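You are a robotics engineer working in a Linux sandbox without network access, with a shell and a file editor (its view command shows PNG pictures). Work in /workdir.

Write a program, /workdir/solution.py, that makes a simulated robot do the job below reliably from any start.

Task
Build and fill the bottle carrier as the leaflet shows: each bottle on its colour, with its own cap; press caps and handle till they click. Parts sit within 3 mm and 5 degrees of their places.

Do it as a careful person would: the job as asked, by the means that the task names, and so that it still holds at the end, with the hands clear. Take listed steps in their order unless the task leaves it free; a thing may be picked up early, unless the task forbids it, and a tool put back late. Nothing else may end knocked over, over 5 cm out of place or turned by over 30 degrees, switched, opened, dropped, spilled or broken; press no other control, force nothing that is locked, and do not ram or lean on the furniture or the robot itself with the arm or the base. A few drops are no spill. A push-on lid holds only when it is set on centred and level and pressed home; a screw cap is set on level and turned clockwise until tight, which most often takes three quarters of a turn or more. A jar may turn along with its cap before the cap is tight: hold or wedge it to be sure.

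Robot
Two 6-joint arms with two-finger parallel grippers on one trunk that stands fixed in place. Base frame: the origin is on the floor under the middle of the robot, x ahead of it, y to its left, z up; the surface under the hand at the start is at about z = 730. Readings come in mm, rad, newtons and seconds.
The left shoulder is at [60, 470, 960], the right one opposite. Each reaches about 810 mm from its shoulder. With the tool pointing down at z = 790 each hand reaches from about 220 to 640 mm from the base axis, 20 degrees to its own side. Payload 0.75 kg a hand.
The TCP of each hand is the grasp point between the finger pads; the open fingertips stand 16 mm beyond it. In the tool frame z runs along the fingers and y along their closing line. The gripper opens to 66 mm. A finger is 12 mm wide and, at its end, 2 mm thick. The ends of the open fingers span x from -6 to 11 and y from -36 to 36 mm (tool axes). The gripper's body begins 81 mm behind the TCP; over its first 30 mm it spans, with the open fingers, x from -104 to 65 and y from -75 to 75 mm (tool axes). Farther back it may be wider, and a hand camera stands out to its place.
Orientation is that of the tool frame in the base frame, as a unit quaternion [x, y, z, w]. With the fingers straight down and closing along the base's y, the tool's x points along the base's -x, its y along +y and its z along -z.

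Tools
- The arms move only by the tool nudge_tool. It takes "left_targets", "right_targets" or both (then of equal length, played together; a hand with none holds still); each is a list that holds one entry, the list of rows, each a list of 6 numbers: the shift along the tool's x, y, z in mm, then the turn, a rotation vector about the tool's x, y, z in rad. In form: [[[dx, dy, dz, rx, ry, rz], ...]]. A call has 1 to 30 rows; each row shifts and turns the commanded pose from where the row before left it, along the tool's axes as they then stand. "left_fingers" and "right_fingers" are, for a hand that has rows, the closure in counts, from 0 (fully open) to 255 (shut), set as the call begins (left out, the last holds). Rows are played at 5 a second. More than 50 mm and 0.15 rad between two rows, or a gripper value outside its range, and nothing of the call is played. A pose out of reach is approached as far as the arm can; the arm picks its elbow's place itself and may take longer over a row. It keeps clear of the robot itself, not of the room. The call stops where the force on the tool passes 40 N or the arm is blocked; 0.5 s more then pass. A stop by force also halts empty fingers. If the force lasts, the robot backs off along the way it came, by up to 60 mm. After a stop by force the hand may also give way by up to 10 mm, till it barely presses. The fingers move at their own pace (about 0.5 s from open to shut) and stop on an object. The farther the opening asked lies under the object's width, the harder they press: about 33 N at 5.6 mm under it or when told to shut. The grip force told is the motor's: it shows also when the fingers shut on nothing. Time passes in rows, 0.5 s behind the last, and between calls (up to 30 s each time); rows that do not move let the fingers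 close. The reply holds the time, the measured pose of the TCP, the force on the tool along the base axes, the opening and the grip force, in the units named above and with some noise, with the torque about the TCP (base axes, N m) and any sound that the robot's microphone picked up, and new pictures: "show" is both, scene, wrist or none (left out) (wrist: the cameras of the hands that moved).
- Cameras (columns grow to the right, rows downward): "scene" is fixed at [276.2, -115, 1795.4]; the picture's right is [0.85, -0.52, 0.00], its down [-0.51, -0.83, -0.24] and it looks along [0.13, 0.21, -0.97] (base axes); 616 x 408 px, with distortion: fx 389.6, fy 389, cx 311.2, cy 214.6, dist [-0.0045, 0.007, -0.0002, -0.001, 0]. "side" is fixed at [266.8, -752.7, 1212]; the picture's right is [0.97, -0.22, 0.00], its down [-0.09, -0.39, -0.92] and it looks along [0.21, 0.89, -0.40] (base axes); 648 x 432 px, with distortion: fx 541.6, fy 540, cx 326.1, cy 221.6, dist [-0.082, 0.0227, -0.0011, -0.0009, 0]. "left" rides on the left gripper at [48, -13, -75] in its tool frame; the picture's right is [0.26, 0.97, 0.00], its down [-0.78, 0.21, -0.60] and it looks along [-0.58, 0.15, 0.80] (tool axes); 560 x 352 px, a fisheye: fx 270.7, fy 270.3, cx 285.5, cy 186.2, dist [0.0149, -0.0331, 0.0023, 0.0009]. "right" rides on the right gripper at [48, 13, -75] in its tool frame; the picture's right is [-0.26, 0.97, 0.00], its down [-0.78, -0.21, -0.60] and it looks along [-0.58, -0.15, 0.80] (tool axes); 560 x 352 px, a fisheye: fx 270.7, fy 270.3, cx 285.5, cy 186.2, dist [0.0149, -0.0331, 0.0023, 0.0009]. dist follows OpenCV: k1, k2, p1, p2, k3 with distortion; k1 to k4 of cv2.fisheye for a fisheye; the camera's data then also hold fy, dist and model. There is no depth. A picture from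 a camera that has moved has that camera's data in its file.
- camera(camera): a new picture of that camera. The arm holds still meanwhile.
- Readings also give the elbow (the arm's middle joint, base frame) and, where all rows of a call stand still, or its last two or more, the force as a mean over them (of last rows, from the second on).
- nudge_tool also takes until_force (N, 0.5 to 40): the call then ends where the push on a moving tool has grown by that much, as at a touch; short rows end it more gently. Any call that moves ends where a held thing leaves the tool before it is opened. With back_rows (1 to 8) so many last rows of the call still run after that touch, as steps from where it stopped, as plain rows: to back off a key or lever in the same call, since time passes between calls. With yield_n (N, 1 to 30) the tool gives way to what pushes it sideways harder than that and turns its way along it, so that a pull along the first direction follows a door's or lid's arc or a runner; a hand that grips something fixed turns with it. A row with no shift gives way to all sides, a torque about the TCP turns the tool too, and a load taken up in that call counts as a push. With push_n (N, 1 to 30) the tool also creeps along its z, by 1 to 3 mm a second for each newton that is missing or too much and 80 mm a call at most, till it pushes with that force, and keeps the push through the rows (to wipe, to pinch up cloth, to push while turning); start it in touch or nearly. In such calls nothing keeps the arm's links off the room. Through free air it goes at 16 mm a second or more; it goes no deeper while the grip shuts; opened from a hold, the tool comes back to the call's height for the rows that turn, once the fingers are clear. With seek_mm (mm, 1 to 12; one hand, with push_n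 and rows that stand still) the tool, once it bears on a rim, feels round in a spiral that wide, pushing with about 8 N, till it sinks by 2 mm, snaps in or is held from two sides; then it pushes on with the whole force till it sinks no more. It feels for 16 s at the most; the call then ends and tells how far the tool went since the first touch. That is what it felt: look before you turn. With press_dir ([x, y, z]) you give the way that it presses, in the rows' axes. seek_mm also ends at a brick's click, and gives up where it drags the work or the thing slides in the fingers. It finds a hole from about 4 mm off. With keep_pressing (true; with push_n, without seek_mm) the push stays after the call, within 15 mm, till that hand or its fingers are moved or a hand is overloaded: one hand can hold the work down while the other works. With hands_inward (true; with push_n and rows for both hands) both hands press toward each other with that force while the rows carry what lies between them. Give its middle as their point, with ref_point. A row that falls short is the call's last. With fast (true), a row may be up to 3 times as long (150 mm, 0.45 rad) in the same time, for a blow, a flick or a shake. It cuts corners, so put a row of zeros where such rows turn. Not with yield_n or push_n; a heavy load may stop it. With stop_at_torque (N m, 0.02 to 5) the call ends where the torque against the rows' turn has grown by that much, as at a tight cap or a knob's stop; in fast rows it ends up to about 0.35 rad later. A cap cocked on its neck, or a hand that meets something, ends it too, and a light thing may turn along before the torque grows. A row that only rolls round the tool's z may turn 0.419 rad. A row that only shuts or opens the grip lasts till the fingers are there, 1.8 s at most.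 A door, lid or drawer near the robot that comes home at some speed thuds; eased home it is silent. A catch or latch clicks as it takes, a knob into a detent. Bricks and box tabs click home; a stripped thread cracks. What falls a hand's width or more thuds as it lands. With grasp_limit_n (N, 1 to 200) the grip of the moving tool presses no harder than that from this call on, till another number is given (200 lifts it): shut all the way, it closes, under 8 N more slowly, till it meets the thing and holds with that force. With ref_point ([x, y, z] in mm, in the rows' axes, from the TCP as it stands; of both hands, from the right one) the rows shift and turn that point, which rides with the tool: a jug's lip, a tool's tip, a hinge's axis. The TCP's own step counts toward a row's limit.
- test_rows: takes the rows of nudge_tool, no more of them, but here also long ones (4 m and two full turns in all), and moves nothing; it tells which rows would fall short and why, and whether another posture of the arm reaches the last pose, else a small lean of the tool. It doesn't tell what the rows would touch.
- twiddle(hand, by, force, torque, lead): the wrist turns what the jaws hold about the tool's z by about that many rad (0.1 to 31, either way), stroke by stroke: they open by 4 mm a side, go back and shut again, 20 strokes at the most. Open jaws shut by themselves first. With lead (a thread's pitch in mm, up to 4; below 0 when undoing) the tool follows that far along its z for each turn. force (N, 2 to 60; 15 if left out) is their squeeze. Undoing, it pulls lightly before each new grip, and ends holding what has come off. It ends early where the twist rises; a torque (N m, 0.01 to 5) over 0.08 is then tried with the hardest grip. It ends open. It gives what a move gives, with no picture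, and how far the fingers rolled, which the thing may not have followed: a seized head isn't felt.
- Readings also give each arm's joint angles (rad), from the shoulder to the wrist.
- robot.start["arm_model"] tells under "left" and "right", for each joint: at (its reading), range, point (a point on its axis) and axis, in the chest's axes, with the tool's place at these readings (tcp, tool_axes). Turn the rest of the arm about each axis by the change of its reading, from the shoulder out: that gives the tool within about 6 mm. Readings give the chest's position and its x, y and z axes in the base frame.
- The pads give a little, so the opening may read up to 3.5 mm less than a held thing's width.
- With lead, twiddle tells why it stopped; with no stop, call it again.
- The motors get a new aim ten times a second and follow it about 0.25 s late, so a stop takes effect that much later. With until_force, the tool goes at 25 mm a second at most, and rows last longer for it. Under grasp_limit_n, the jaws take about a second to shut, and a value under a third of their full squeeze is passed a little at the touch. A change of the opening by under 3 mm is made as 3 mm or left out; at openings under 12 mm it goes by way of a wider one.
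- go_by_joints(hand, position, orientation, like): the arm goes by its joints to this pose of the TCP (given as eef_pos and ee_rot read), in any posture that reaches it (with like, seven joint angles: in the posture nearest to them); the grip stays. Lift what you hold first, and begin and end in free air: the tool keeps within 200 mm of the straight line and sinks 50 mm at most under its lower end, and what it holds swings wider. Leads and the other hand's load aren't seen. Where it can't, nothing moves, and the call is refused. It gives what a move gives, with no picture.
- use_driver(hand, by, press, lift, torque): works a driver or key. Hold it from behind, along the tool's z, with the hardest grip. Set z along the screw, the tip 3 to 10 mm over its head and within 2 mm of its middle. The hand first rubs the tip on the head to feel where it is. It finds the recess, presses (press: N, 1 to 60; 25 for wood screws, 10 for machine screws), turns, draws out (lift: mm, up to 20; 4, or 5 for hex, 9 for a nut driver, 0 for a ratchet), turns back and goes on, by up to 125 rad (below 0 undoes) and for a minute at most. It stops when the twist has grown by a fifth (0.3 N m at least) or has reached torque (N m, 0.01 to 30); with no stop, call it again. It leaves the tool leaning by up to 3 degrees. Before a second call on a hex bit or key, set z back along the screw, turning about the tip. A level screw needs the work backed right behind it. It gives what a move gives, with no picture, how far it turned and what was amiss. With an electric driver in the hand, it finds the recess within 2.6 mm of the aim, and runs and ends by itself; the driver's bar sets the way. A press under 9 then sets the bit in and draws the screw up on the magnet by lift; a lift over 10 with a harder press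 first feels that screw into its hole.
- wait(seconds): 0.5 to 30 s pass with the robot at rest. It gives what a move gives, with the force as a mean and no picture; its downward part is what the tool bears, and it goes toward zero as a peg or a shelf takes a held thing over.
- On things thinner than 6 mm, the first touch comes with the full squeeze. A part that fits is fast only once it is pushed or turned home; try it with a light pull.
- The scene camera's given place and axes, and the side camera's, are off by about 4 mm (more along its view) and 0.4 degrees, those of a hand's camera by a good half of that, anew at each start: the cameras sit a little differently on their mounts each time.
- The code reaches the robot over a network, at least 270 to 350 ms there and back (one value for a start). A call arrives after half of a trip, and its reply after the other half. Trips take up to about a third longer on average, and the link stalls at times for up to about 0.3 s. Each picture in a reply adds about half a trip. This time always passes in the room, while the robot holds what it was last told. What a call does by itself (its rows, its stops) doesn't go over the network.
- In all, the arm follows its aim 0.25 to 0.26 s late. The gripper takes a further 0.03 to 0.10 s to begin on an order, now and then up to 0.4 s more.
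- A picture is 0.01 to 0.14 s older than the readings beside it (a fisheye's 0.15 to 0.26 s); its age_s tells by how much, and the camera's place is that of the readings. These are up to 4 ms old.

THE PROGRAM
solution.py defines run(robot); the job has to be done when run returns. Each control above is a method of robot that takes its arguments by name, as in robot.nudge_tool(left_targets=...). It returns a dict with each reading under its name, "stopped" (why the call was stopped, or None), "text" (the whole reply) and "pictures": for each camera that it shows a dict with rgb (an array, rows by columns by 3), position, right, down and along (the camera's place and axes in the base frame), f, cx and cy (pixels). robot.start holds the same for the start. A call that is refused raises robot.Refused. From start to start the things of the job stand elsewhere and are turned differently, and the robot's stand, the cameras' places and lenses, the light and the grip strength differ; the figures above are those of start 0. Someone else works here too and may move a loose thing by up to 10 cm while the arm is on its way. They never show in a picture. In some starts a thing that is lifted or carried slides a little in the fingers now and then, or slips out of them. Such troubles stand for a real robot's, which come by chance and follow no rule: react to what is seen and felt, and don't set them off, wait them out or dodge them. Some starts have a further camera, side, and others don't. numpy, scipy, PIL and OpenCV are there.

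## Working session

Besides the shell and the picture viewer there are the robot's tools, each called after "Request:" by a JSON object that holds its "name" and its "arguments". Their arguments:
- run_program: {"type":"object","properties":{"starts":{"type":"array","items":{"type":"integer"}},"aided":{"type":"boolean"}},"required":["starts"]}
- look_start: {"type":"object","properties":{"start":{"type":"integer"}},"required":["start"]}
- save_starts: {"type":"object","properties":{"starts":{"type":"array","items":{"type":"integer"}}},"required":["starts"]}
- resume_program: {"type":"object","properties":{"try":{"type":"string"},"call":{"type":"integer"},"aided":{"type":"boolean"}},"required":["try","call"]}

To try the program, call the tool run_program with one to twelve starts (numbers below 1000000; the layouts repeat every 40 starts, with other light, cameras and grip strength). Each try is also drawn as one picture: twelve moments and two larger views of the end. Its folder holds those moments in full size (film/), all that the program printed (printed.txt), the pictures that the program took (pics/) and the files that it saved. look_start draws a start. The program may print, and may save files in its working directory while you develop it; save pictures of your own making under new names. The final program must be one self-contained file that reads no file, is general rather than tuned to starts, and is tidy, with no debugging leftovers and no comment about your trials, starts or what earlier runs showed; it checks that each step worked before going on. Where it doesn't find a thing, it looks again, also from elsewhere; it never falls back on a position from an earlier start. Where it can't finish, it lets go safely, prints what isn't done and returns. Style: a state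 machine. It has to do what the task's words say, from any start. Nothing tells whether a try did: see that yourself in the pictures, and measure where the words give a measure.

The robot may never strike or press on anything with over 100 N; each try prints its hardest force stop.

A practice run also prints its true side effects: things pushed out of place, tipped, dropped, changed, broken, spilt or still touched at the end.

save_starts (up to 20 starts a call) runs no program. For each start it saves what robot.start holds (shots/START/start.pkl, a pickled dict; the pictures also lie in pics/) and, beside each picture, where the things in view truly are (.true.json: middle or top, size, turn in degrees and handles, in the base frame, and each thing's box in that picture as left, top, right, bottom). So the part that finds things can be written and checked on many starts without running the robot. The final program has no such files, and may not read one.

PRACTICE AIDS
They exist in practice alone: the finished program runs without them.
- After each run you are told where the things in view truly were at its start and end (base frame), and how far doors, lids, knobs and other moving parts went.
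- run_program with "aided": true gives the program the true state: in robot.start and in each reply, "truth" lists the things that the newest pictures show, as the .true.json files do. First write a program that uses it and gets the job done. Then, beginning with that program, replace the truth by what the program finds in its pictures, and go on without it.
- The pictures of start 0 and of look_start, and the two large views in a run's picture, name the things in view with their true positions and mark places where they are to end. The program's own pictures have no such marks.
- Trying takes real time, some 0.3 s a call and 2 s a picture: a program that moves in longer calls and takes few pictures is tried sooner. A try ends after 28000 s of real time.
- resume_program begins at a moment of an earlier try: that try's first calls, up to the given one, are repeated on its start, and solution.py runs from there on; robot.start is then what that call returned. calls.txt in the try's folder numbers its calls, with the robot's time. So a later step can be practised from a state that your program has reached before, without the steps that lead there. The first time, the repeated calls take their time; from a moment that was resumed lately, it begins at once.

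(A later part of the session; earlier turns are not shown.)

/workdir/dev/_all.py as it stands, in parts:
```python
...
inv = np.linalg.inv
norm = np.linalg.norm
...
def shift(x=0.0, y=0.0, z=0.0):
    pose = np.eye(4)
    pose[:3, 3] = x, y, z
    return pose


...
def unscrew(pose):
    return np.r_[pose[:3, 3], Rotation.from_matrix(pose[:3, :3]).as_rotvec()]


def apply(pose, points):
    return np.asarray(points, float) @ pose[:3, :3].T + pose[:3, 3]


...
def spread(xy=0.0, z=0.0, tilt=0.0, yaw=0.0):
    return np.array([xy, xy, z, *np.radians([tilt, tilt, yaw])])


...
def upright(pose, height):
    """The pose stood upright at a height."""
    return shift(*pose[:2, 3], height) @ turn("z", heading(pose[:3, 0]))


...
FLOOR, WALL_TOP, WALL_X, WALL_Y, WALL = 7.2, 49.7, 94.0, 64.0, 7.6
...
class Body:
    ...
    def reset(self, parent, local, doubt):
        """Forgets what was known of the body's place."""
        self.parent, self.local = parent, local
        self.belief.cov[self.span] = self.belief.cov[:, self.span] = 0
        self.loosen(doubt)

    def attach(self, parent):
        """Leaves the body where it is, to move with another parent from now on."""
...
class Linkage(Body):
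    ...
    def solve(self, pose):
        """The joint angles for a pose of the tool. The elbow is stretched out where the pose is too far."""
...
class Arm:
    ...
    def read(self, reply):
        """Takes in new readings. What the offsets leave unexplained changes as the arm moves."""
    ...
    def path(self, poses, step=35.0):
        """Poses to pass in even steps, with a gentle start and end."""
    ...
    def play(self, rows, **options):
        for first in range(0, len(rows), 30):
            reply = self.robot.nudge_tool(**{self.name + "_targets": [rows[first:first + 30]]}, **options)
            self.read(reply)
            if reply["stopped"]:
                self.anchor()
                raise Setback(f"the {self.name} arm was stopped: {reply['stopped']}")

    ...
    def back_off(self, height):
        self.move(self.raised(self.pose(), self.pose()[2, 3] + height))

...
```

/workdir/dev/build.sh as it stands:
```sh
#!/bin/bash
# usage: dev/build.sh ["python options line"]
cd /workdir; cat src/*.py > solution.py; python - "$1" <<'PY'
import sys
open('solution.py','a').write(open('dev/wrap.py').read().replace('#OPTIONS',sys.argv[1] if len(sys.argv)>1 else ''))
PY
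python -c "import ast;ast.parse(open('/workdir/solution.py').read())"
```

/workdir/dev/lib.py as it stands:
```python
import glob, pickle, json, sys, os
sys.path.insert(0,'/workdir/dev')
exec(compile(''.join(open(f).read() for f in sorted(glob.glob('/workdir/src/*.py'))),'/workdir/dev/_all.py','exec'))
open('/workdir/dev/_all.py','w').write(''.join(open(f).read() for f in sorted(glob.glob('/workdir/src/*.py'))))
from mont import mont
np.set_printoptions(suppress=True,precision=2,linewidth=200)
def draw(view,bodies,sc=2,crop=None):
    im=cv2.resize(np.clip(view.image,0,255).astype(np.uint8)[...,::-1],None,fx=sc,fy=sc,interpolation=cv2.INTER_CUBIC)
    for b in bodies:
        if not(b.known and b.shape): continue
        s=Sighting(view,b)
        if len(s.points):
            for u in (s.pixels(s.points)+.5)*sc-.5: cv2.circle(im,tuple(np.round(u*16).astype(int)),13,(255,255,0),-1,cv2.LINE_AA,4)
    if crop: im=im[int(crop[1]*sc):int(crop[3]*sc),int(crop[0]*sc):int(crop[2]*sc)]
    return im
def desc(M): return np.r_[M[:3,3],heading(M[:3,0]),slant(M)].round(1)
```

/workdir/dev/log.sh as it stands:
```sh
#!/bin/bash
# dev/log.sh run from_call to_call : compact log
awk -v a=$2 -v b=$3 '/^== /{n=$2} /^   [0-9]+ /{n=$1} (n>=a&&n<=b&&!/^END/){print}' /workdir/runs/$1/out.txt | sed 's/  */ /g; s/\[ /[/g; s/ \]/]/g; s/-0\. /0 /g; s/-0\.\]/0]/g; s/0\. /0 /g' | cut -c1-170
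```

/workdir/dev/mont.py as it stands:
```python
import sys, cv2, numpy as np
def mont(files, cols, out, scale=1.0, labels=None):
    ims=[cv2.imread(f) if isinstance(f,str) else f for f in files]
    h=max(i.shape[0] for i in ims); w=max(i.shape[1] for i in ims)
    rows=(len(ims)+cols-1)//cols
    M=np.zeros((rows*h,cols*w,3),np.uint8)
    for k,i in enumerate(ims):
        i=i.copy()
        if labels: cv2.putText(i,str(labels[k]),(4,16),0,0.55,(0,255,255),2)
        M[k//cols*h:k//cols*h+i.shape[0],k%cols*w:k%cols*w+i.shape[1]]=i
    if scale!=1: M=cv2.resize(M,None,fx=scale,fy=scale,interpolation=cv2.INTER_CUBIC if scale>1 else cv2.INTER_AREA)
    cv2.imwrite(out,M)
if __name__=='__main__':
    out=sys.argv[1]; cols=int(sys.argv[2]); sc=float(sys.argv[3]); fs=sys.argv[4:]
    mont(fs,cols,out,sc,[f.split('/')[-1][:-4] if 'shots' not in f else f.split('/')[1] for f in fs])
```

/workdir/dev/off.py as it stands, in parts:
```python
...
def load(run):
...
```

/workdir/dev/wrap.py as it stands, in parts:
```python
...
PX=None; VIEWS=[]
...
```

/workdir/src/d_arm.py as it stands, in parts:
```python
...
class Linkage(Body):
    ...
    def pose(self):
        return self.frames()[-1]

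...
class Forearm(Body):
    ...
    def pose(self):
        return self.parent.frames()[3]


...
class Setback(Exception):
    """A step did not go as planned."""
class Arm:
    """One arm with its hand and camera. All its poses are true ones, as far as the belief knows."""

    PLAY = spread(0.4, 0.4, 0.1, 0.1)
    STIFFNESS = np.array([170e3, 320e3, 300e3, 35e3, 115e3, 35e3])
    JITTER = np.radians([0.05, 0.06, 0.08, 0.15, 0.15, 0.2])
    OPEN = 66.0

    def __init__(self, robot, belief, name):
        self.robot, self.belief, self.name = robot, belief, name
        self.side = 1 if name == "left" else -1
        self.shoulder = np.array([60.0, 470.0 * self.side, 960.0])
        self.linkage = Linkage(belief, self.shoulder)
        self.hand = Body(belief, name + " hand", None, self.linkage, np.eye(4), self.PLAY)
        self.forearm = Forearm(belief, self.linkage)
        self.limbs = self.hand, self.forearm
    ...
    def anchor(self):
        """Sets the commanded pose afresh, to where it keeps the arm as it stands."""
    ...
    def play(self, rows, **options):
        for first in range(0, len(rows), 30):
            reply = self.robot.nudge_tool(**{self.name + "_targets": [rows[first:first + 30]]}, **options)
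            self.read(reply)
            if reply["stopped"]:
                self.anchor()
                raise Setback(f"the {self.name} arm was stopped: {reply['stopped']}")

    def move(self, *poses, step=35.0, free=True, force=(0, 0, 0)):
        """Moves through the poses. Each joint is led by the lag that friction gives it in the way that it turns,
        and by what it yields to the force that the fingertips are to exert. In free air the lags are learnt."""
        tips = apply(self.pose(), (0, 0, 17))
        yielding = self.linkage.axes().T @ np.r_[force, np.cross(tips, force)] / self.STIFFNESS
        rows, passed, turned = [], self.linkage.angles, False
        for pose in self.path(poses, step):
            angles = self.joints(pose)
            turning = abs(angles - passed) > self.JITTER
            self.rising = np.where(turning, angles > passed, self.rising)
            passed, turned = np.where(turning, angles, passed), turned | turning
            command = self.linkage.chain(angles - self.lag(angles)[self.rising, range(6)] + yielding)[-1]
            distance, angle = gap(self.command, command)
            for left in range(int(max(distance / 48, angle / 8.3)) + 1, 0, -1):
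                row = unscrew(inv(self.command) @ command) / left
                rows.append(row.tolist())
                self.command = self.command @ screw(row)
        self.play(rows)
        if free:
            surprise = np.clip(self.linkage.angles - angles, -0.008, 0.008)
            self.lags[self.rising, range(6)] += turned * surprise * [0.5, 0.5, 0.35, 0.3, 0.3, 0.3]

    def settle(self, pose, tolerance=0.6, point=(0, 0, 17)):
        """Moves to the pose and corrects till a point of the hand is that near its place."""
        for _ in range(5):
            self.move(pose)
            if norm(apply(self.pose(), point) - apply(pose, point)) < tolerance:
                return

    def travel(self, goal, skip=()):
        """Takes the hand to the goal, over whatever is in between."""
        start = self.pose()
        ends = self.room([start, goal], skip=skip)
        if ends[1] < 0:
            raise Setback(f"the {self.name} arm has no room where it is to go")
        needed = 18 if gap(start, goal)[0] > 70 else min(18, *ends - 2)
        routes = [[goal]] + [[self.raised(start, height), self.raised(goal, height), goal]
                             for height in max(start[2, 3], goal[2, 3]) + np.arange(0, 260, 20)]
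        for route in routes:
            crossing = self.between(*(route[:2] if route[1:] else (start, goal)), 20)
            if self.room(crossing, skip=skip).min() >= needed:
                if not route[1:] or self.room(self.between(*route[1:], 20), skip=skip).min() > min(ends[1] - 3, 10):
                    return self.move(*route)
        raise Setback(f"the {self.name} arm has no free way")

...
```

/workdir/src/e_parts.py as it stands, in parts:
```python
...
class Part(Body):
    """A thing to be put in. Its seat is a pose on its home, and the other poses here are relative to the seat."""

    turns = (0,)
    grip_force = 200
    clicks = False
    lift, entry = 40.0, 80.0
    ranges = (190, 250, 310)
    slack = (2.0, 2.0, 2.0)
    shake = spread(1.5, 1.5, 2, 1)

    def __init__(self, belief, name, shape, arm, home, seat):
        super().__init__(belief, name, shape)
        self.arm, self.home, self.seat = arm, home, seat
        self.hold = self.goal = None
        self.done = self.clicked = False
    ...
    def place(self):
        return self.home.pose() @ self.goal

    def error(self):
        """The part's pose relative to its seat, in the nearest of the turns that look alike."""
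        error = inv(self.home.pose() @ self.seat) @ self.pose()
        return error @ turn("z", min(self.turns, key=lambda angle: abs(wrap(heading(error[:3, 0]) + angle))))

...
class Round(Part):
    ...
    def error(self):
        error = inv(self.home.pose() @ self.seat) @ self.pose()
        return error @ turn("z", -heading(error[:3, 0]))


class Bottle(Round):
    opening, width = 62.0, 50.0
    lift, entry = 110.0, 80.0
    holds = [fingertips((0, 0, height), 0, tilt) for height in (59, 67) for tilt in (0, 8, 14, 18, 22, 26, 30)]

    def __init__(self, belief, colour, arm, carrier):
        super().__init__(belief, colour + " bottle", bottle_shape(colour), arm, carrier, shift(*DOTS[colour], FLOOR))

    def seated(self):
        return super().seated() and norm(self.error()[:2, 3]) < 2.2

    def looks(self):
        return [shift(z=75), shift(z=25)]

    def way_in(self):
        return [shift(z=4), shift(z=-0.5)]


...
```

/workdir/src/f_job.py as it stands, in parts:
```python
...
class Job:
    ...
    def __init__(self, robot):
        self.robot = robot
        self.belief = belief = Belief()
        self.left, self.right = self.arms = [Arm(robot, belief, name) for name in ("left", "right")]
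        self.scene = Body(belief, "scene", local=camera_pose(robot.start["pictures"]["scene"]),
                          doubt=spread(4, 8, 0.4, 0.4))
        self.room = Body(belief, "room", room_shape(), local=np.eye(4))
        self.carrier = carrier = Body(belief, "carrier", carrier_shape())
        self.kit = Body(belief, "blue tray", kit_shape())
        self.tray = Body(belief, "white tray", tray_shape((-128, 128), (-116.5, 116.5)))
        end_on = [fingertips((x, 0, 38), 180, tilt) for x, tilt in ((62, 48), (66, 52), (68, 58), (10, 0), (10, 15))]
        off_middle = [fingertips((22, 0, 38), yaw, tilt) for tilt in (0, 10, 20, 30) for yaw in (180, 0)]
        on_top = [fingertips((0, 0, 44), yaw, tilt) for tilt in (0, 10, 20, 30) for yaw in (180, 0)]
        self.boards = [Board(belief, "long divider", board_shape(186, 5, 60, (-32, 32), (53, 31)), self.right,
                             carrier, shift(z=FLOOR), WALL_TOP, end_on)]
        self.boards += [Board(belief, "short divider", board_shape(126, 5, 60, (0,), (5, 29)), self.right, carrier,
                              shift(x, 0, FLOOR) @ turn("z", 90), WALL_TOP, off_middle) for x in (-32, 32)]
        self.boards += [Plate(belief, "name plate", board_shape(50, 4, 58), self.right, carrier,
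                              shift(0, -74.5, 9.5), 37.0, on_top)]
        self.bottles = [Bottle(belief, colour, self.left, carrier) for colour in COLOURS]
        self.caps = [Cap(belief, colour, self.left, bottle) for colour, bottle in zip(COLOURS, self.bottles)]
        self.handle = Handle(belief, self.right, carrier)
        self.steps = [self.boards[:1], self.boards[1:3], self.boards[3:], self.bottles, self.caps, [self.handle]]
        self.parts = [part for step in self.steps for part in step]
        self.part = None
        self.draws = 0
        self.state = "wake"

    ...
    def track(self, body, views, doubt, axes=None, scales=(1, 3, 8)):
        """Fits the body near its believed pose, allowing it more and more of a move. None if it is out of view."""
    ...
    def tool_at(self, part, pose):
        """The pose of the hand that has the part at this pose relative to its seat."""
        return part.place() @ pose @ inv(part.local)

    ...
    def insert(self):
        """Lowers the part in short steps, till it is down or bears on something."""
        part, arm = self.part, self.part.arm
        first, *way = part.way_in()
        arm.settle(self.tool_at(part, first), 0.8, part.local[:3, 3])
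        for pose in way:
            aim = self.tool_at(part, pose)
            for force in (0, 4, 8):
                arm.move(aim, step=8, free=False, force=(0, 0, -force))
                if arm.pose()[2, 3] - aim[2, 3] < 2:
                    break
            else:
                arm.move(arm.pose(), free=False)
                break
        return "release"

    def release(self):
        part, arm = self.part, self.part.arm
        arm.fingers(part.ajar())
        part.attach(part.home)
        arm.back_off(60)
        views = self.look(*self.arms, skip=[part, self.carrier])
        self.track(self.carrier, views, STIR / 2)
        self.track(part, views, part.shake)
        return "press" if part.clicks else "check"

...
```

```bash
cd /workdir; cat > /tmp/opt.py <<'E'
RESUME='/workdir/runs/014_start8/ck/0241_release.pkl'
def EXP(job):
    a=job.left
    def t(d,f,R=np.eye(4)):
        C=shift(*d)@a.command@R; row=unscrew(inv(a.command)@C)
        k={} if f is None else dict(left_fingers=f)
        r=PX.r.test_rows(left_targets=[[row.tolist()]],**k); print(d,f,r['text'][:260].replace('\n',' | '))
    def q(): print(np.degrees(a.linkage.solve(a.command)),np.degrees(a.linkage.angles),a.width)
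    q(); a.play([[0.]*6]*2); q()
    r=PX.nudge_tool(left_targets=[[[0.]*6]*2],left_fingers=15,grasp_limit_n=200); a.read(r); print(r['text']); q()
    a.play([[0.]*6]*2); q()
    for d in ((0,0,0),(10,0,0),(-10,0,0),(0,10,0),(0,-10,0),(0,0,10),(0,0,-10)): t(d,None)
    a.back_off(40); q()
E
dev/build.sh "$(cat /tmp/opt.py)"
```

```text
(no output)
```

Request:
{"name": "resume_program", "arguments": {"try": "runs/014_start8", "call": 241}}

```text
start 8: the program ran to its end; ended at 407 s after 11 calls; force stops 0; side effects: none; picture: runs/016_start8/film.png
truly, at the start (base frame, mm): plywood carrier base middle [470.0, -12.0, 755.0], turned 2.0 degrees; long divider middle [575.0, -298.0, 766.0], turned -96.0 degrees; short divider middle [525.0, -248.0, 766.0], turned -96.0 degrees; short divider middle [470.0, -242.0, 766.0], turned -96.0 degrees; picnic name plate middle [482.0, -367.0, 765.0], turned -96.0 degrees; red juice bottle middle [575.0, 275.0, 789.0], turned -90.0 degrees; orange juice bottle middle [652.0, 351.0, 789.0], turned -90.0 degrees; yellow juice bottle middle [575.0, 199.0, 789.0], turned -90.0 degrees; green juice bottle middle [652.0, 199.0, 789.0], turned -90.0 degrees; blue juice bottle middle [575.0, 351.0, 789.0], turned -90.0 degrees; purple juice bottle middle [652.0, 275.0, 789.0], turned -90.0 degrees; red juice cap middle [513.0, 187.0, 744.0], turned -90.0 degrees; orange juice cap middle [465.0, 223.0, 744.0], turned -90.0 degrees; yellow juice cap middle [426.0, 413.0, 738.0], turned -10.0 degrees; green juice cap middle [465.0, 363.0, 744.0], turned -90.0 degrees; blue juice cap middle [513.0, 257.0, 744.0], turned -90.0 degrees
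truly, at the end (base frame, mm): plywood carrier base middle [306.0, -20.0, 755.0], turned -87.0 degrees; long divider middle [310.0, -19.0, 767.0], turned -87.0 degrees; short divider middle [308.0, 13.0, 767.0], turned -177.0 degrees; short divider middle [312.0, -51.0, 767.0], turned -177.0 degrees; picnic name plate middle [235.0, -24.0, 771.0], turned -87.0 degrees; red juice bottle middle [575.0, 275.0, 789.0], turned -90.0 degrees; orange juice bottle middle [652.0, 351.0, 789.0], turned -90.0 degrees; yellow juice bottle middle [575.0, 199.0, 789.0], turned -90.0 degrees; green juice bottle middle [275.0, 41.0, 790.0], turned -132.0 degrees; blue juice bottle middle [575.0, 351.0, 789.0], turned -90.0 degrees; purple juice bottle middle [281.0, -87.0, 790.0], turned -147.0 degrees; red juice cap middle [513.0, 187.0, 744.0], turned -90.0 degrees; orange juice cap middle [465.0, 223.0, 744.0], turned -90.0 degrees; yellow juice cap middle [426.0, 413.0, 738.0], turned -10.0 degrees; green juice cap middle [465.0, 363.0, 744.0], turned -90.0 degrees; blue juice cap middle [513.0, 257.0, 744.0], turned -90.0 degrees
```

```bash
cd /workdir; grep -v END runs/016_start8/out.txt | grep -v "^right\|^chest" | cut -c1-400
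```

```text
[-70.2  42.4  77.2   9.7  36.6 -20.3] [-70.3  41.8  76.6   9.8  36.3 -20. ] 48.4
[-70.2  42.4  77.2   9.7  36.6 -20.3] [-70.3  41.9  76.6   9.8  36.3 -20. ] 48.4
   TXT 243 ["left hand out of reach, approached as far as the arm can: row 1 (row 1: the arm can't take that pose from this posture; short by 0.0 mm and 0.052 rad)"]
time_s: 401.7
left_eef_pos: [279.5, -82.8, 821.7]
left_ee_rot: [0.465, 0.855, -0.108, 0.2]
left_force: [-0.1, 0.4, 0.5]
left_mean force: [0.0, 0.39, -0.23]
left_torque: [-0.11, 0.02, 0.01]
left_grip_width: 62.5
left_gripper_force: 0.1
left_joint angles: [1.229, 0.731, 0.0, 1.335, -0.176, 0.637, 0.351]
left_elbow: [142.1, 240.0, 1144.2]
left hand out of reach, approached as far as the arm can: row 1 (row 1: the arm can't take that pose from this posture; short by 0.0 mm and 0.052 rad)
left joints allow a turn about the tool's z of: [3.316, -2.618]
[-70.2  42.4  77.2   9.7  36.6 -20.3] [-70.3  41.9  76.6  10.   36.3 -20. ] 62.5
[-70.2  42.4  77.2   9.7  36.6 -20.3] [-70.4  41.9  76.6  10.3  36.3 -20.2] 62.5
(0, 0, 0) None every row is in reach
(10, 0, 0) None every row is in reach
(-10, 0, 0) None every row is in reach
(0, 10, 0) None every row is in reach
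(0, -10, 0) None every row is in reach
(0, 0, 10) None every row is in reach
(0, 0, -10) None every row is in reach
   245 l t407 to [278.1 -81.1 861.1] err [-0.9  2.6  2.3] 3.1d F [ 0.4 -2.  -3.3]  
[-70.2  36.   74.5   9.1  41.4 -18.6] [-70.4  36.   79.7  10.3  35.9 -19.8] 62.5
```

```bash
cd /workdir/dev; cat > ck.py <<'E'
"""load a checkpoint offline"""
from lib import *
import __main__
def ckload(path):
    st=pickle.load(open(os.path.dirname(path)+'/start.pkl','rb'))
    class Rb: start=st; Refused=KeyError
    import lib
    class U(pickle.Unpickler):
        def persistent_load(s,i): return Rb if i=='robot' else getattr(lib,i[6:])
    return U(open(path,'rb')).load()[0]
E
cat > m11.py <<'E'
from ck import *
L=pickle.load(open('../runs/014_start8/log.pkl','rb'))
for f in sorted(glob.glob('../runs/014_start8/ck/02*.pkl')):
    j=ckload(f); a=j.left; print(f[-18:],np.degrees(a.lags).ravel(),np.degrees(a.linkage.solve(a.command)-a.linkage.angles))
E
OMP_NUM_THREADS=1 python m11.py
```

```text
/ck/0202_carry.pkl [ 0.06  0.64  0.24  0.08  0.49  0.4  -0.14  0.32 -0.06 -0.4   0.16 -0.21] [ 0.07 -3.02  1.07  0.1  -1.23  0.11]
ck/0210_insert.pkl [ 0.08  0.64  0.24  0.08  0.5   0.53 -0.11  0.2  -0.17 -0.52  0.16 -0.21] [ 0.08 -0.25  0.07  0.59 -0.25 -0.62]
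k/0219_release.pkl [ 0.08  0.6   0.36 -0.03  0.49  0.39 -0.11  0.09 -0.16 -0.44  0.07 -0.13] [-0.08 -0.24  0.06  0.17 -0.3  -0.01]
/ck/0223_check.pkl [ 0.08  0.52  0.43  0.07  0.49  0.39 -0.11  0.09 -0.16 -0.44  0.04 -0.26] [ 0.03 -1.71 -0.56 -0.3   0.01  0.72]
ck/0223_choose.pkl [ 0.08  0.52  0.43  0.07  0.49  0.39 -0.11  0.09 -0.16 -0.44  0.04 -0.26] [ 0.03 -1.71 -0.56 -0.3   0.01  0.72]
/ck/0223_grasp.pkl [ 0.08  0.52  0.43  0.07  0.49  0.39 -0.11  0.09 -0.16 -0.44  0.04 -0.26] [ 0.03 -1.71 -0.56 -0.3   0.01  0.72]
/ck/0230_carry.pkl [ 0.08  0.57  0.4   0.05  0.73  0.4  -0.22  0.34 -0.16 -0.38  0.09 -0.17] [ 0.17 -2.42 -0.48  0.23 -0.28 -0.18]
ck/0237_insert.pkl [-0.01  0.57  0.4   0.05  0.52  0.43 -0.22  0.29 -0.15 -0.45  0.09 -0.17] [ 0.02 -0.48  0.16  0.63 -0.37 -0.49]
k/0241_release.pkl [-0.01  0.57  0.4   0.05  0.39  0.51 -0.22  0.21 -0.02 -0.5   0.09 -0.17] [ 0.16  0.52  0.64 -0.12  0.26 -0.35]
/ck/0245_check.pkl [-0.01  0.34  0.56  0.18  0.39  0.51 -0.22  0.21 -0.02 -0.5  -0.05 -0.24] [ 0.08  0.18 -5.49 -0.61  5.44  0.4 ]
ck/0245_choose.pkl [-0.01  0.34  0.56  0.18  0.39  0.51 -0.22  0.21 -0.02 -0.5  -0.05 -0.24] [ 0.08  0.18 -5.49 -0.61  5.44  0.4 ]
/ck/0245_grasp.pkl [-0.01  0.34  0.56  0.18  0.39  0.51 -0.22  0.21 -0.02 -0.5  -0.05 -0.24] [ 0.08  0.18 -5.49 -0.61  5.44  0.4 ]
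/ck/0256_carry.pkl [ 0.69  0.87  1.74 -0.09  0.39  1.47  0.01  0.79 -0.02 -1.32 -1.15 -0.1 ] [-1.02 -1.53 -4.71  3.23  5.01 -1.98]
8/ck/0259_stop.pkl [ 0.52  0.87  1.74 -0.23  0.25  1.47  0.01  0.56  0.14 -1.32 -1.15  0.04] [-0.36  1.34 -4.26  2.21  4.62 -3.1 ]
```

```bash
cd /workdir; python - <<'E'
s=open('src/d_arm.py').read()
s=s.replace('''                raise Setback(f"the {self.name} arm was stopped: {reply['stopped']}")
''','''                raise Setback(f"the {self.name} arm was stopped: {reply['stopped']}")
            if "out of reach" in reply["text"]:
                self.anchor()
                if np.any(rows):
                    raise Setback(f"the {self.name} arm fell short")
''')
a=s.index('        if free:\n'); b=s.index('    def travel(')
s=s[:a]+'''        if free:
            surprise = self.linkage.angles - angles
            if abs(surprise).max() > 0.035:
                self.anchor()
                raise Setback(f"the {self.name} arm did not get where it was sent")
            self.lags[self.rising, range(6)] += turned * np.clip(surprise, -0.008, 0.008) * self.LEARNING

    def settle(self, pose, tolerance, point=(0, 0, 17)):
        """Moves to the pose and corrects till a point of the hand is that nearly over or under its place."""
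        for _ in range(5):
            self.move(pose)
            miss = apply(self.pose(), point) - apply(pose, point)
            if norm(miss[:2]) < tolerance and abs(miss[2]) < 1.5:
                return
            tolerance += 0.1

'''+s[b:]
s=s.replace("    OPEN = 66.0\n","    LEARNING = np.array([0.5, 0.5, 0.35, 0.3, 0.3, 0.3])\n    OPEN = 66.0\n")
open('src/d_arm.py','w').write(s)
s=open('src/f_job.py').read()
s=s.replace("shift(0, -74.5, 9.5)","shift(0, -74.5, 12)")
a=s.index("        for pose in way:\n"); b=s.index("    def release(self):")
s=s[:a]+'''        for pose in way:
            aim = self.tool_at(part, pose)
            for force in part.pushes:
                arm.move(aim, step=8, free=False, force=(0, 0, -force))
                if arm.pose()[2, 3] - aim[2, 3] < 2:
                    break
            else:
                break
        arm.move(arm.pose(), free=False)
        return "release"

'''+s[b:]
s=s.replace('''        part.attach(part.home)
        arm.back_off(60)''','''        part.attach(part.home)
        if isinstance(part, Bottle) and abs(part.error()[2, 3]) < 5:
            part.reset(part.home, upright(part.local, FLOOR), spread(1))
        arm.back_off(60)''').replace("self.track(part, views, part.shake)","self.track(part, views, part.shake if not isinstance(part, Bottle) else spread(1))")
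open('src/f_job.py','w').write(s)
s=open('src/e_parts.py').read()
s=s.replace("    clicks = False\n","    clicks = False\n    pushes = (0, 4, 8)\n")
s=s.replace("    lift, entry = 110.0, 80.0\n","    lift, entry = 110.0, 80.0\n    pushes = (0,)\n")
s=s.replace("return [shift(z=4), shift(z=-0.5)]","return [shift(z=z) for z in (6, 2, -0.5)]")
open('src/e_parts.py','w').write(s)
E
dev/build.sh "RESUME='/workdir/runs/014_start8/ck/0237_insert.pkl'; UNTIL='job.caps[0].done+job.caps[1].done+job.caps[2].done>=2'"
```

```text
(no output)
```

Request:
{"name": "resume_program", "arguments": {"try": "runs/014_start8", "call": 237, "aided": true}}

```text
start 8: the program ran to its end; ended at 513 s after 75 calls; force stops 0; side effects: bc bottle red is still touched; picture: runs/017_start8/film.png
truly, at the start (base frame, mm): plywood carrier base middle [470.0, -12.0, 755.0], turned 2.0 degrees; long divider middle [575.0, -298.0, 766.0], turned -96.0 degrees; short divider middle [525.0, -248.0, 766.0], turned -96.0 degrees; short divider middle [470.0, -242.0, 766.0], turned -96.0 degrees; picnic name plate middle [482.0, -367.0, 765.0], turned -96.0 degrees; red juice bottle middle [575.0, 275.0, 789.0], turned -90.0 degrees; orange juice bottle middle [652.0, 351.0, 789.0], turned -90.0 degrees; yellow juice bottle middle [575.0, 199.0, 789.0], turned -90.0 degrees; green juice bottle middle [652.0, 199.0, 789.0], turned -90.0 degrees; blue juice bottle middle [575.0, 351.0, 789.0], turned -90.0 degrees; purple juice bottle middle [652.0, 275.0, 789.0], turned -90.0 degrees; red juice cap middle [513.0, 187.0, 744.0], turned -90.0 degrees; orange juice cap middle [465.0, 223.0, 744.0], turned -90.0 degrees; yellow juice cap middle [426.0, 413.0, 738.0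], turned -10.0 degrees; green juice cap middle [465.0, 363.0, 744.0], turned -90.0 degrees; blue juice cap middle [513.0, 257.0, 744.0], turned -90.0 degrees
truly, at the end (base frame, mm): plywood carrier base middle [306.0, -20.0, 755.0], turned -87.0 degrees; long divider middle [310.0, -19.0, 767.0], turned -87.0 degrees; short divider middle [308.0, 13.0, 767.0], turned -177.0 degrees; short divider middle [312.0, -51.0, 767.0], turned -177.0 degrees; picnic name plate middle [235.0, -24.0, 771.0], turned -87.0 degrees; red juice bottle middle [340.0, 47.0, 818.0], turned -116.0 degrees; orange juice bottle middle [343.0, -19.0, 790.0], turned -162.0 degrees; yellow juice bottle middle [345.0, -80.0, 790.0], turned -86.0 degrees; green juice bottle middle [275.0, 41.0, 790.0], turned -132.0 degrees; blue juice bottle middle [575.0, 351.0, 789.0], turned -90.0 degrees; purple juice bottle middle [281.0, -86.0, 790.0], turned -146.0 degrees; red juice cap middle [513.0, 187.0, 744.0], turned -90.0 degrees; orange juice cap middle [465.0, 223.0, 744.0], turned -90.0 degrees; yellow juice cap middle [426.0, 413.0, 738.0], turned -10.0 degrees; green juice cap middle [465.0, 363.0, 744.0], turned -90.0 degrees; blue juice cap middle [513.0, 257.0, 744.0], turned -90.0 degrees
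```

```bash
cd /workdir; grep -E "^[a-z]" runs/017_start8/out.txt; grep "^==" runs/017_start8/out.txt | tail -14 | tr '\n' ';'
```

```text
purple bottle True False [ 1.7  0.8  0.  -0.  -0.  -0. ]
orange bottle False False [ 2.4  0.5  0.  -0.  -0.   0. ]
yellow bottle False False [-1.8 -1.4  0.   0.   0.  -0. ]
carry: the red bottle is not seen in the fingers
== 255 carry orange bottle t=421 real=34 cpu=3;== 262 insert orange bottle t=434 real=56 cpu=5;== 266 release orange bottle t=440 real=62 cpu=5;== 270 check orange bottle t=444 real=68 cpu=6;== 270 choose orange bottle t=444 real=68 cpu=6;== 270 grasp yellow bottle t=444 real=69 cpu=7;== 278 carry yellow bottle t=460 real=86 cpu=7;== 285 insert yellow bottle t=470 real=105 cpu=9;== 293 release yellow bottle t=481 real=119 cpu=10;== 297 check yellow bottle t=485 real=127 cpu=10;== 297 choose yellow bottle t=485 real=127 cpu=10;== 297 grasp red bottle t=485 real=127 cpu=11;== 306 carry red bottle t=503 real=144 cpu=12;== 312 stop red bottle t=512 real=162 cpu=15;
```

```bash
cd /workdir; dev/log.sh 017_start8 255 312 | grep -v "obs .*\(cap\|divider\|handle\|plate\)" | cut -c1-110; python dev/mont.py view/a.png 2 0.8 runs/017_start8/ov/0308l.jpg runs/017_start8/ov/0309r.jpg runs/017_start8/ov/0311l.jpg runs/017_start8/ov/0312r.jpg
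```

```text
 255 l t421 to [647.8 354.6 929.4] err [-0.1 -0.5 -0.2] 0.2d F [1.9 -0.1 -3.4] 
== 255 carry orange bottle t=421 real=34 cpu=3
 256 r t424 to [459.6 -96.6 895.1] err [1. -2.3 -2.1] 0.5d F [-8.5 -4.1 0.7] 
 257 l t430 to [341.9 -12.5 895.5] err [-0.1 -1.1 0.2] 0.2d F [0.4 0.4 0.7] 
 obs purple bottle 0258l q=0.85 [0 -0.1 0 0 0 0]
 obs purple bottle 0259r q=0.69 REJ 
 obs yellow bottle 0259r q=0.79 [-0.1 0 0 0 0 0.]
 obs carrier 0258l+0259r q=0.90 [-0.3 0 0 0 0 -0.1]
 obs orange bottle 0258l+0259r q=0.85 [0.2 1. 0.5 0 -0.3 0.]
 260 l t434 to [341.3 -12.8 845.] err [0.7 0.1 -1.1] 0.2d F [-1.3 1.8 0.2] 
 obs purple bottle 0262r q=0.71 [-0.1 0.1 0 0 0 0]
 obs yellow bottle 0262r q=0.77 [0 0 0 0 0 0.]
 obs carrier 0261l+0262r q=0.89 [0.2 0 0 0 0 0]
 obs orange bottle 0261l+0262r q=0.81 [-1. 0.1 0.2 0 0.6 0]
== 262 insert orange bottle t=434 real=56 cpu=5
 263 l t437 to [341.4 -13.5 826.] err [0.8 -0.3 1.2] 0.2d F [-0.8 -0.4 1.3] 
 264 l t438 to [341.4 -13.5 822.] err [0.4 0 0.9] 0.1d F [0.9 -0.8 1.3] (0, 0, 0) c
 265 l t439 to [341.4 -13.5 819.5] err [0.4 0 1.4] 0.2d F [0.8 -0.1 4.6] (0, 0, 0) c
 266 l t440 to [341.8 -13.5 820.9] err [0 -0.1 0.] 0.0d F [0.7 -0.9 4.5] c
== 266 release orange bottle t=440 real=62 cpu=5
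 267 l fingers 15 w 62.5 F 0.1
 268 l t444 to [341.6 -13.7 881.] err [-0.6 -1.1 0] 0.2d F [0.9 -0.7 -3.2] 
 obs purple bottle 0269l q=0.85 [-0.2 0 0 0 0 0]
 obs purple bottle 0270r q=0.60 REJ 
 obs yellow bottle 0270r q=0.75 [0 0 0 0 0 0.]
 obs carrier 0269l+0270r q=0.89 [-0.6 -0.1 0 0 0 -0.1]
 obs orange bottle 0269l+0270r q=0.72 [2. 0 0 0 0 0.]
 obs orange bottle 0269l+0270r q=0.73 [2.1 0 0 0 0 0.]
 obs orange bottle 0269l+0270r q=0.72 [2.1 0 0 0 0 0.]
== 270 check orange bottle t=444 real=68 cpu=6
orange bottle False False [2.4 0.5 0 0 0 0.]
== 270 choose orange bottle t=444 real=68 cpu=6
== 270 grasp yellow bottle t=444 real=69 cpu=7
 271 l t450 to [565.8 209.7 895.6] err [1.4 1.2 0.4] 0.5d F [-4.3 2.5 -0.1] 
 obs red bottle 0272l q=0.81 [0 -0.1 0 0 0 0]
 obs yellow bottle 0272l q=0.86 [0.3 -0.3 0 0 0 0.]
 273 l t452 to [570.7 204.8 843.] err [-1.9 1.1 -2.5] 0.4d F [-2.2 1.3 1.4] 
 obs red bottle 0274l q=0.91 [0 0 0.1 0 0 0]
 obs yellow bottle 0274l q=0.75 [-0.1 -0.2 0 0 0 0.]
 obs yellow bottle 0274l q=0.76 [-0.1 -0.2 0 0 0 0.]
 obs yellow bottle 0274l q=0.76 [-0.1 -0.2 0 0 0 0]
 275 l t454 to [572.5 202.8 821.1] err [1.1 -0.1 1.5] 0.3d F [-5. 2.5 1.1] 
 276 l t455 to [572.5 202.8 821.1] err [0.7 0.6 -0.7] 0.3d F [-1. 1.1 0.8] 
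 277 l fingers 254 w 47.2 F 33.1
 278 l t460 to [572.8 203.5 930.1] err [0.9 0.3 -0.9] 0.3d F [0.4 -0.2 -2.5] 
== 278 carry yellow bottle t=460 real=86 cpu=7
 279 r t462 to [463.9 -160.4 895.1] err [-0.9 -0.8 0.9] 0.2d F [8.1 4.3 -2.2] 
 280 l t467 to [344.7 -77.6 895.1] err [-1.7 -2.2 0.2] 0.4d F [-3.5 7.5 -0.5] 
 obs orange bottle 0281l q=0.76 [-0.3 0 0 0 0 0.]
 obs orange bottle 0282r q=0.80 [0 0.1 0 0 0 0]
 obs purple bottle 0282r q=0.75 [-0.1 0.1 0 0 0 0]
 obs carrier 0281l+0282r q=0.89 [0.1 0 0 0 0 0.2]
 obs yellow bottle 0281l+0282r q=0.87 [0.6 0.6 0.1 0 0 0.]
 283 l t470 to [344.5 -78.2 845.1] err [1.3 -0.3 1.7] 0.4d F [0.5 -0.4 1.] 
 obs orange bottle 0284l q=0.75 [0 0 0 0 0 0.]
 obs orange bottle 0285r q=0.74 [0 0.1 0 0 0 0]
 obs purple bottle 0285r q=0.76 [-0.1 0.1 0 0 0 0]
 obs carrier 0284l+0285r q=0.85 [-0.2 0 0 0 0 0.]
 obs yellow bottle 0284l+0285r q=0.86 [0.1 0 -0.1 0 0 0]
== 285 insert yellow bottle t=470 real=105 cpu=9
 286 l t473 to [344.6 -78.2 826.1] err [1.6 -0.2 1.6] 0.3d F [0.2 -0.9 1.8] 
 287 l t475 to [344.6 -78.2 826.1] err [1.1 0.8 -1.1] 0.2d F [-3.6 4.7 1.] 
 288 l t476 to [344.6 -78.2 826.1] err [0.8 2.4 -4.1] 0.5d F [2.2 -3.3 -2.8] 
 289 l t477 to [344.6 -78.2 826.1] err [1.8 -1.7 3.3] 0.5d F [-0.2 -0.5 -2.6] 
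 290 l t478 to [344.6 -78.2 826.1] err [0.1 -1. 1.2] 0.5d F [3.4 -7.3 -2.3] 
 291 l t479 to [344.6 -78.2 822.1] err [0.1 -0.5 0.3] 0.5d F [-1. 4.3 -0.6] (0, 0, 0) c
 292 l t480 to [344.6 -78.2 819.6] err [-0.2 -0.4 1.6] 0.4d F [-2.7 5.3 1.7] (0, 0, 0) c
 293 l t481 to [344.4 -78.5 821.2] err [-0.2 0.9 0.4] 0.3d F [-3.1 7.3 0.7] c
== 293 release yellow bottle t=481 real=119 cpu=10
 294 l fingers 15 w 62.1 F 0.2
 295 l t485 to [344.1 -77.5 884.1] err [-1.1 0.9 0.4] 0.3d F [0.9 -2. -2.4] 
 obs orange bottle 0296l q=0.81 [0 0 0 0 0 0]
 obs orange bottle 0297r q=0.79 [0 0 0 0 0 0.]
 obs purple bottle 0297r q=0.86 [-0.1 0.1 0 0 0 0]
 obs carrier 0296l+0297r q=0.42 REJ 
 obs carrier 0296l+0297r q=0.46 [1. 0.5 0 0 0 0.1]
 obs carrier 0296l+0297r q=0.44 REJ 
 obs yellow bottle 0296l+0297r q=0.88 [-0.7 0.8 0 0 0 0]
== 297 check yellow bottle t=485 real=127 cpu=10
yellow bottle False False [-1.8 -1.4 0 0 0 0]
== 297 choose yellow bottle t=485 real=127 cpu=10
== 297 grasp red bottle t=485 real=127 cpu=11
 298 l t492 to [576.5 277.3 895.2] err [0 0 1.8] 0.2d F [-7.4 2.1 -0.7] 
 obs blue bottle 0299l q=0.88 [0 -0.1 0 0 0 0]
 obs red bottle 0299l q=0.76 [0.1 0 0 0 0 0.]
 obs red bottle 0299l q=0.78 [0.1 0 0 0 0 0.]
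 obs red bottle 0299l q=0.78 [0.1 0 0 0 0 0.]
 300 l t494 to [576.6 277.3 842.3] err [1.8 0.1 1.8] 0.7d F [0.1 -0.3 1.9] 
 obs blue bottle 0301l q=0.86 [0 0 0 0 0 0]
 obs red bottle 0301l q=0.81 [-0.2 0 0 0 0 0]
 302 l t497 to [576.2 277.3 820.3] err [1.7 0.2 0.5] 0.2d F [1.7 0 1.3] 
 303 l t498 to [576.2 277.3 820.3] err [1.1 0.7 -0.1] 0.3d F [7.8 -3.6 -1.8] 
 304 l t499 to [576.2 277.3 820.3] err [0.1 -0.3 -0.1] 0.2d F [4.6 -1.8 -2.1] 
 305 l fingers 254 w 47.2 F 33.1
 306 l t503 to [575.9 275.8 930.7] err [-0.9 -1.5 0.9] 0.1d F [0.2 -0.9 -3.3] 
== 306 carry red bottle t=503 real=144 cpu=12
 307 l t507 to [339.4 45.5 896.4] err [-2. -1.8 0.8] 0.2d F [-0.1 0.3 1.8] 
 obs green bottle 0308l q=0.88 [0.3 -0.1 0 -0.1 0.1 0]
 obs purple bottle 0308l q=0.84 [0 0 0 0 0 0]
 obs yellow bottle 0309r q=0.46 REJ 
 obs orange bottle 0309r q=0.52 REJ 
 obs purple bottle 0309r q=0.59 REJ 
 obs carrier 0308l+0309r q=0.47 [-0.2 -0.1 0 0 0 -0.1]
 obs carrier 0308l+0309r q=0.44 REJ 
 obs carrier 0308l+0309r q=0.36 REJ 
 obs red bottle 0308l+0309r q=0.66 [-0.6 -1.4 -3. -0.1 1. 0]
 obs red bottle 0308l+0309r q=0.63 [-0.8 -1.4 -3. -0.1 1.3 -0.1]
 obs red bottle 0308l+0309r q=0.63 [-0.5 -1.3 -3.1 0 1. -1.3]
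 310 l t512 to [338.9 46.8 849.1] err [1.9 0.1 0.1] 0.2d F [0.1 -0.8 1.7] 
 obs green bottle 0311l q=0.60 REJ 
 obs yellow bottle 0312r q=0.45 REJ 
 obs orange bottle 0312r q=0.41 REJ 
 obs purple bottle 0312r q=0.49 REJ 
 obs carrier 0311l+0312r q=0.43 REJ 
 obs carrier 0311l+0312r q=0.41 REJ 
 obs carrier 0311l+0312r q=0.25 REJ 
 obs red bottle 0311l+0312r q=0.44 REJ 
 obs red bottle 0311l+0312r q=0.58 [-0.2 -0.1 2.5 0.3 -0.8 0]
 obs red bottle 0311l+0312r q=0.65 [-0.2 0 3. 0.4 -0.9 0.3]
carry: the red bottle is not seen in the fingers
== 312 stop red bottle t=512 real=162 cpu=15
```

View /workdir/view/a.png

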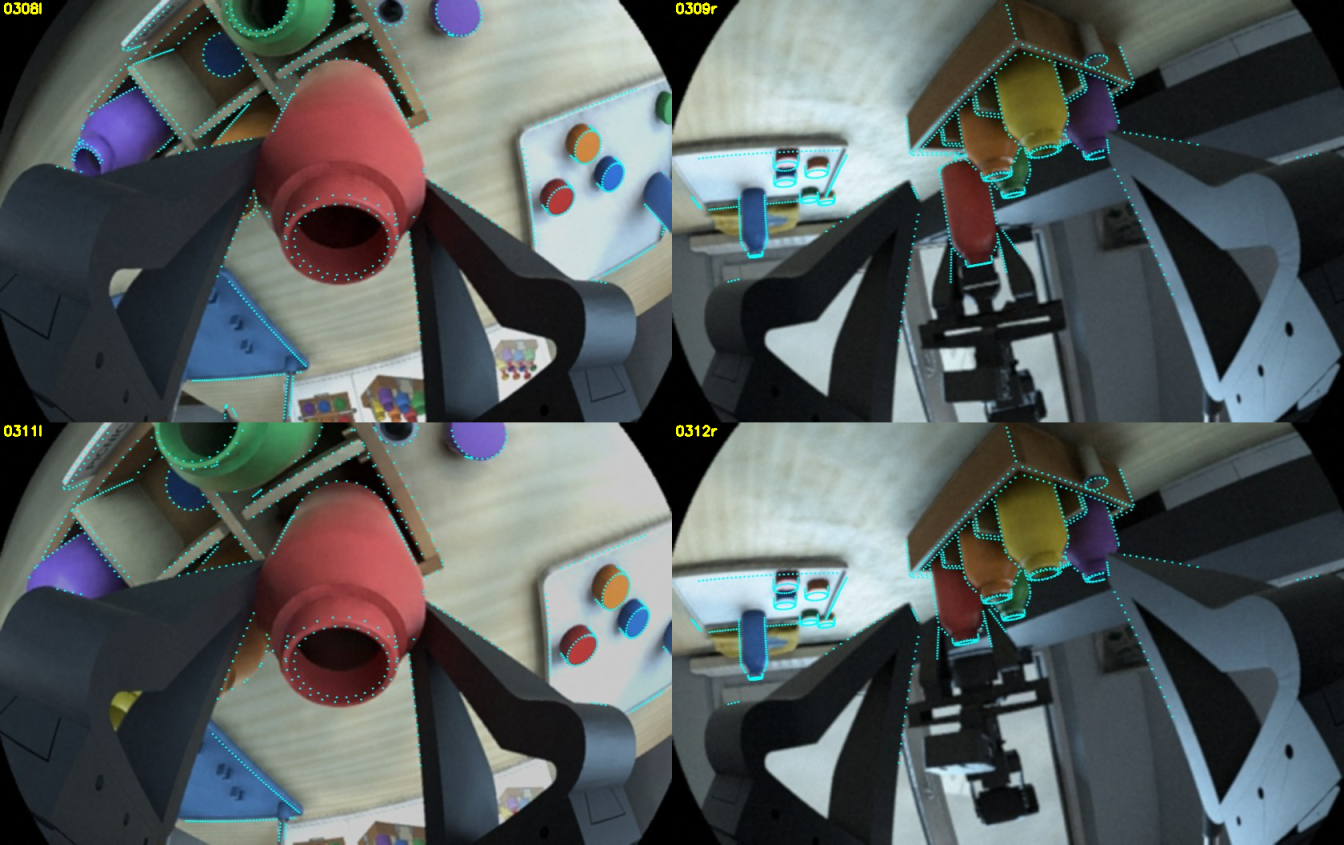

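```bash
cd /workdir/dev; cat > m11.py <<'E'
from lib import *
L=pickle.load(open('../runs/017_start8/log.pkl','rb'))
last=None
for i,(n,k,r) in enumerate(L):
    if i and r.get('truth'):
        t=[(x['name'][:6],x['centre'],x['yaw']) for x in r['truth'] if 'base' in x['name'] or 'yellow juice b' in x['name']]
        if i+237>278 and i+237<300 and n=='camera': print(i+237,t)
    if i and 'right_joint angles' in r and 278<i+237<313 and n!='camera': print(i+237,np.degrees(r['right_joint angles']).round(1),np.degrees(r['left_joint angles']).round(1),r['left_force'])
print([x for x in L[-1][2]['truth'] if 'red juice b' in x['name']])
E
OMP_NUM_THREADS=1 python m11.py | cut -c1-220; cd ..;  python dev/mont.py view/a.png 2 0.8 runs/017_start8/ov/0284l.jpg runs/017_start8/ov/0285r.jpg runs/017_start8/ov/0296l.jpg runs/017_start8/ov/0297r.jpg
```

```text
279 [  22.9   51.     0.    53.2   40.2  100.5 -116.6] [ 26.   38.7   0.   57.1   4.8  70.3 -20.1] [0.9, -0.6, -2.4]
280 [  22.8   50.9    0.    53.4   40.1  100.6 -116.7] [64.4 52.7  0.  38.2 -5.2 75.9 22.6] [-3.5, 7.5, -0.5]
281 [('plywoo', [306.0, -20.0, 755.0], -87.0), ('yellow', [345.0, -83.0, 864.0], -87.0)]
282 [('plywoo', [306.0, -20.0, 755.0], -87.0), ('yellow', [346.0, -83.0, 864.0], -87.0)]
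283 [  22.8   50.8    0.    53.5   40.1  100.6 -116.7] [64.1 54.5  0.  44.  -5.3 68.7 23.9] [0.5, -0.4, 1.0]
284 [('plywoo', [306.0, -20.0, 755.0], -87.0), ('yellow', [348.0, -82.0, 815.0], -86.0)]
285 [('plywoo', [306.0, -20.0, 755.0], -87.0), ('yellow', [348.0, -81.0, 815.0], -86.0)]
286 [  22.8   50.7    0.    53.5   40.1  100.6 -116.7] [64.1 55.6  0.  45.4 -5.4 66.2 24.3] [0.2, -0.9, 1.8]
287 [  22.8   50.7    0.    53.6   40.1  100.6 -116.7] [64.1 55.8  0.  45.6 -5.3 66.1 23.9] [-3.6, 4.7, 1.0]
288 [  22.8   50.6    0.    53.6   40.1  100.6 -116.7] [64.1 55.8  0.  46.1 -5.5 65.7 24. ] [2.2, -3.3, -2.8]
289 [  22.8   50.6    0.    53.6   40.1  100.6 -116.7] [64.1 55.6  0.  45.1 -5.3 66.1 24. ] [-0.2, -0.5, -2.6]
290 [  22.8   50.6    0.    53.6   40.1  100.6 -116.7] [64.1 55.3  0.  46.  -4.9 65.4 23.7] [3.4, -7.3, -2.3]
291 [  22.7   50.6    0.    53.6   40.1  100.6 -116.7] [64.1 55.6  0.  46.6 -5.2 64.7 23.9] [-1.0, 4.3, -0.6]
292 [  22.7   50.6    0.    53.6   40.1  100.6 -116.7] [64.1 55.7  0.  46.6 -5.2 64.8 23.9] [-2.7, 5.3, 1.7]
293 [  22.7   50.5    0.    53.6   40.1  100.6 -116.7] [64.1 55.7  0.  46.4 -5.2 65.1 23.9] [-3.1, 7.3, 0.7]
294 [  22.7   50.5    0.    53.6   40.1  100.6 -116.7] [64.1 55.7  0.  45.9 -5.2 65.8 23.9] [-2.5, 5.4, -0.6]
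295 [  22.7   50.4    0.    53.6   40.1  100.6 -116.7] [64.1 52.4  0.  40.5 -4.7 74.5 23. ] [0.9, -2.0, -2.4]
296 [('plywoo', [306.0, -20.0, 755.0], -87.0), ('yellow', [345.0, -80.0, 790.0], -86.0)]
297 [('plywoo', [306.0, -20.0, 755.0], -87.0), ('yellow', [345.0, -80.0, 790.0], -86.0)]
298 [  22.7   50.3    0.    53.7   40.   100.7 -116.7] [20.4 45.   0.  51.   0.7 83.8  4.6] [-7.4, 2.1, -0.7]
299 [('plywoo', [306.0, -20.0, 755.0], -87.0), ('yellow', [345.0, -80.0, 790.0], -86.0)]
300 [  22.7   50.3    0.    53.7   40.   100.7 -116.7] [20.4 47.4  0.  56.8  0.7 74.9  4.6] [0.1, -0.3, 1.9]
302 [  22.7   50.3    0.    53.7   40.   100.7 -116.7] [20.4 49.5  0.  57.4  0.7 72.7  4.8] [1.7, 0.0, 1.3]
303 [  22.7   50.2    0.    53.7   40.   100.7 -116.7] [20.4 49.4  0.  57.8  0.7 72.4  5.1] [7.8, -3.6, -1.8]
304 [  22.7   50.2    0.    53.7   40.   100.7 -116.7] [20.4 49.2  0.  58.1  0.9 72.3  4.8] [4.6, -1.8, -2.1]
305 [  22.7   50.2    0.    53.7   40.   100.7 -116.7] [20.6 49.1  0.  58.2  0.7 72.3  4.9] [5.3, -2.4, -0.7]
306 [  22.7   50.2    0.    53.7   40.   100.7 -116.7] [20.8 44.   0.  46.2  0.6 89.3  5. ] [0.2, -0.9, -3.3]
307 [  22.7   50.1    0.    53.7   40.   100.7 -116.7] [56.8 34.2  0.  70.5  0.7 74.6 14.4] [-0.1, 0.3, 1.8]
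310 [  22.7   50.1    0.    53.7   40.   100.7 -116.7] [56.4 36.9  0.  75.4  0.1 66.4 14.5] [0.1, -0.8, 1.7]
[{'name': 'red juice bottle', 'centre': [340.0, 47.0, 818.0], 'size': [50.0, 50.0, 106.0], 'yaw': -116.0, 'tilt': 1, 'foot_top_z': [764.0, 871.0]}]
```

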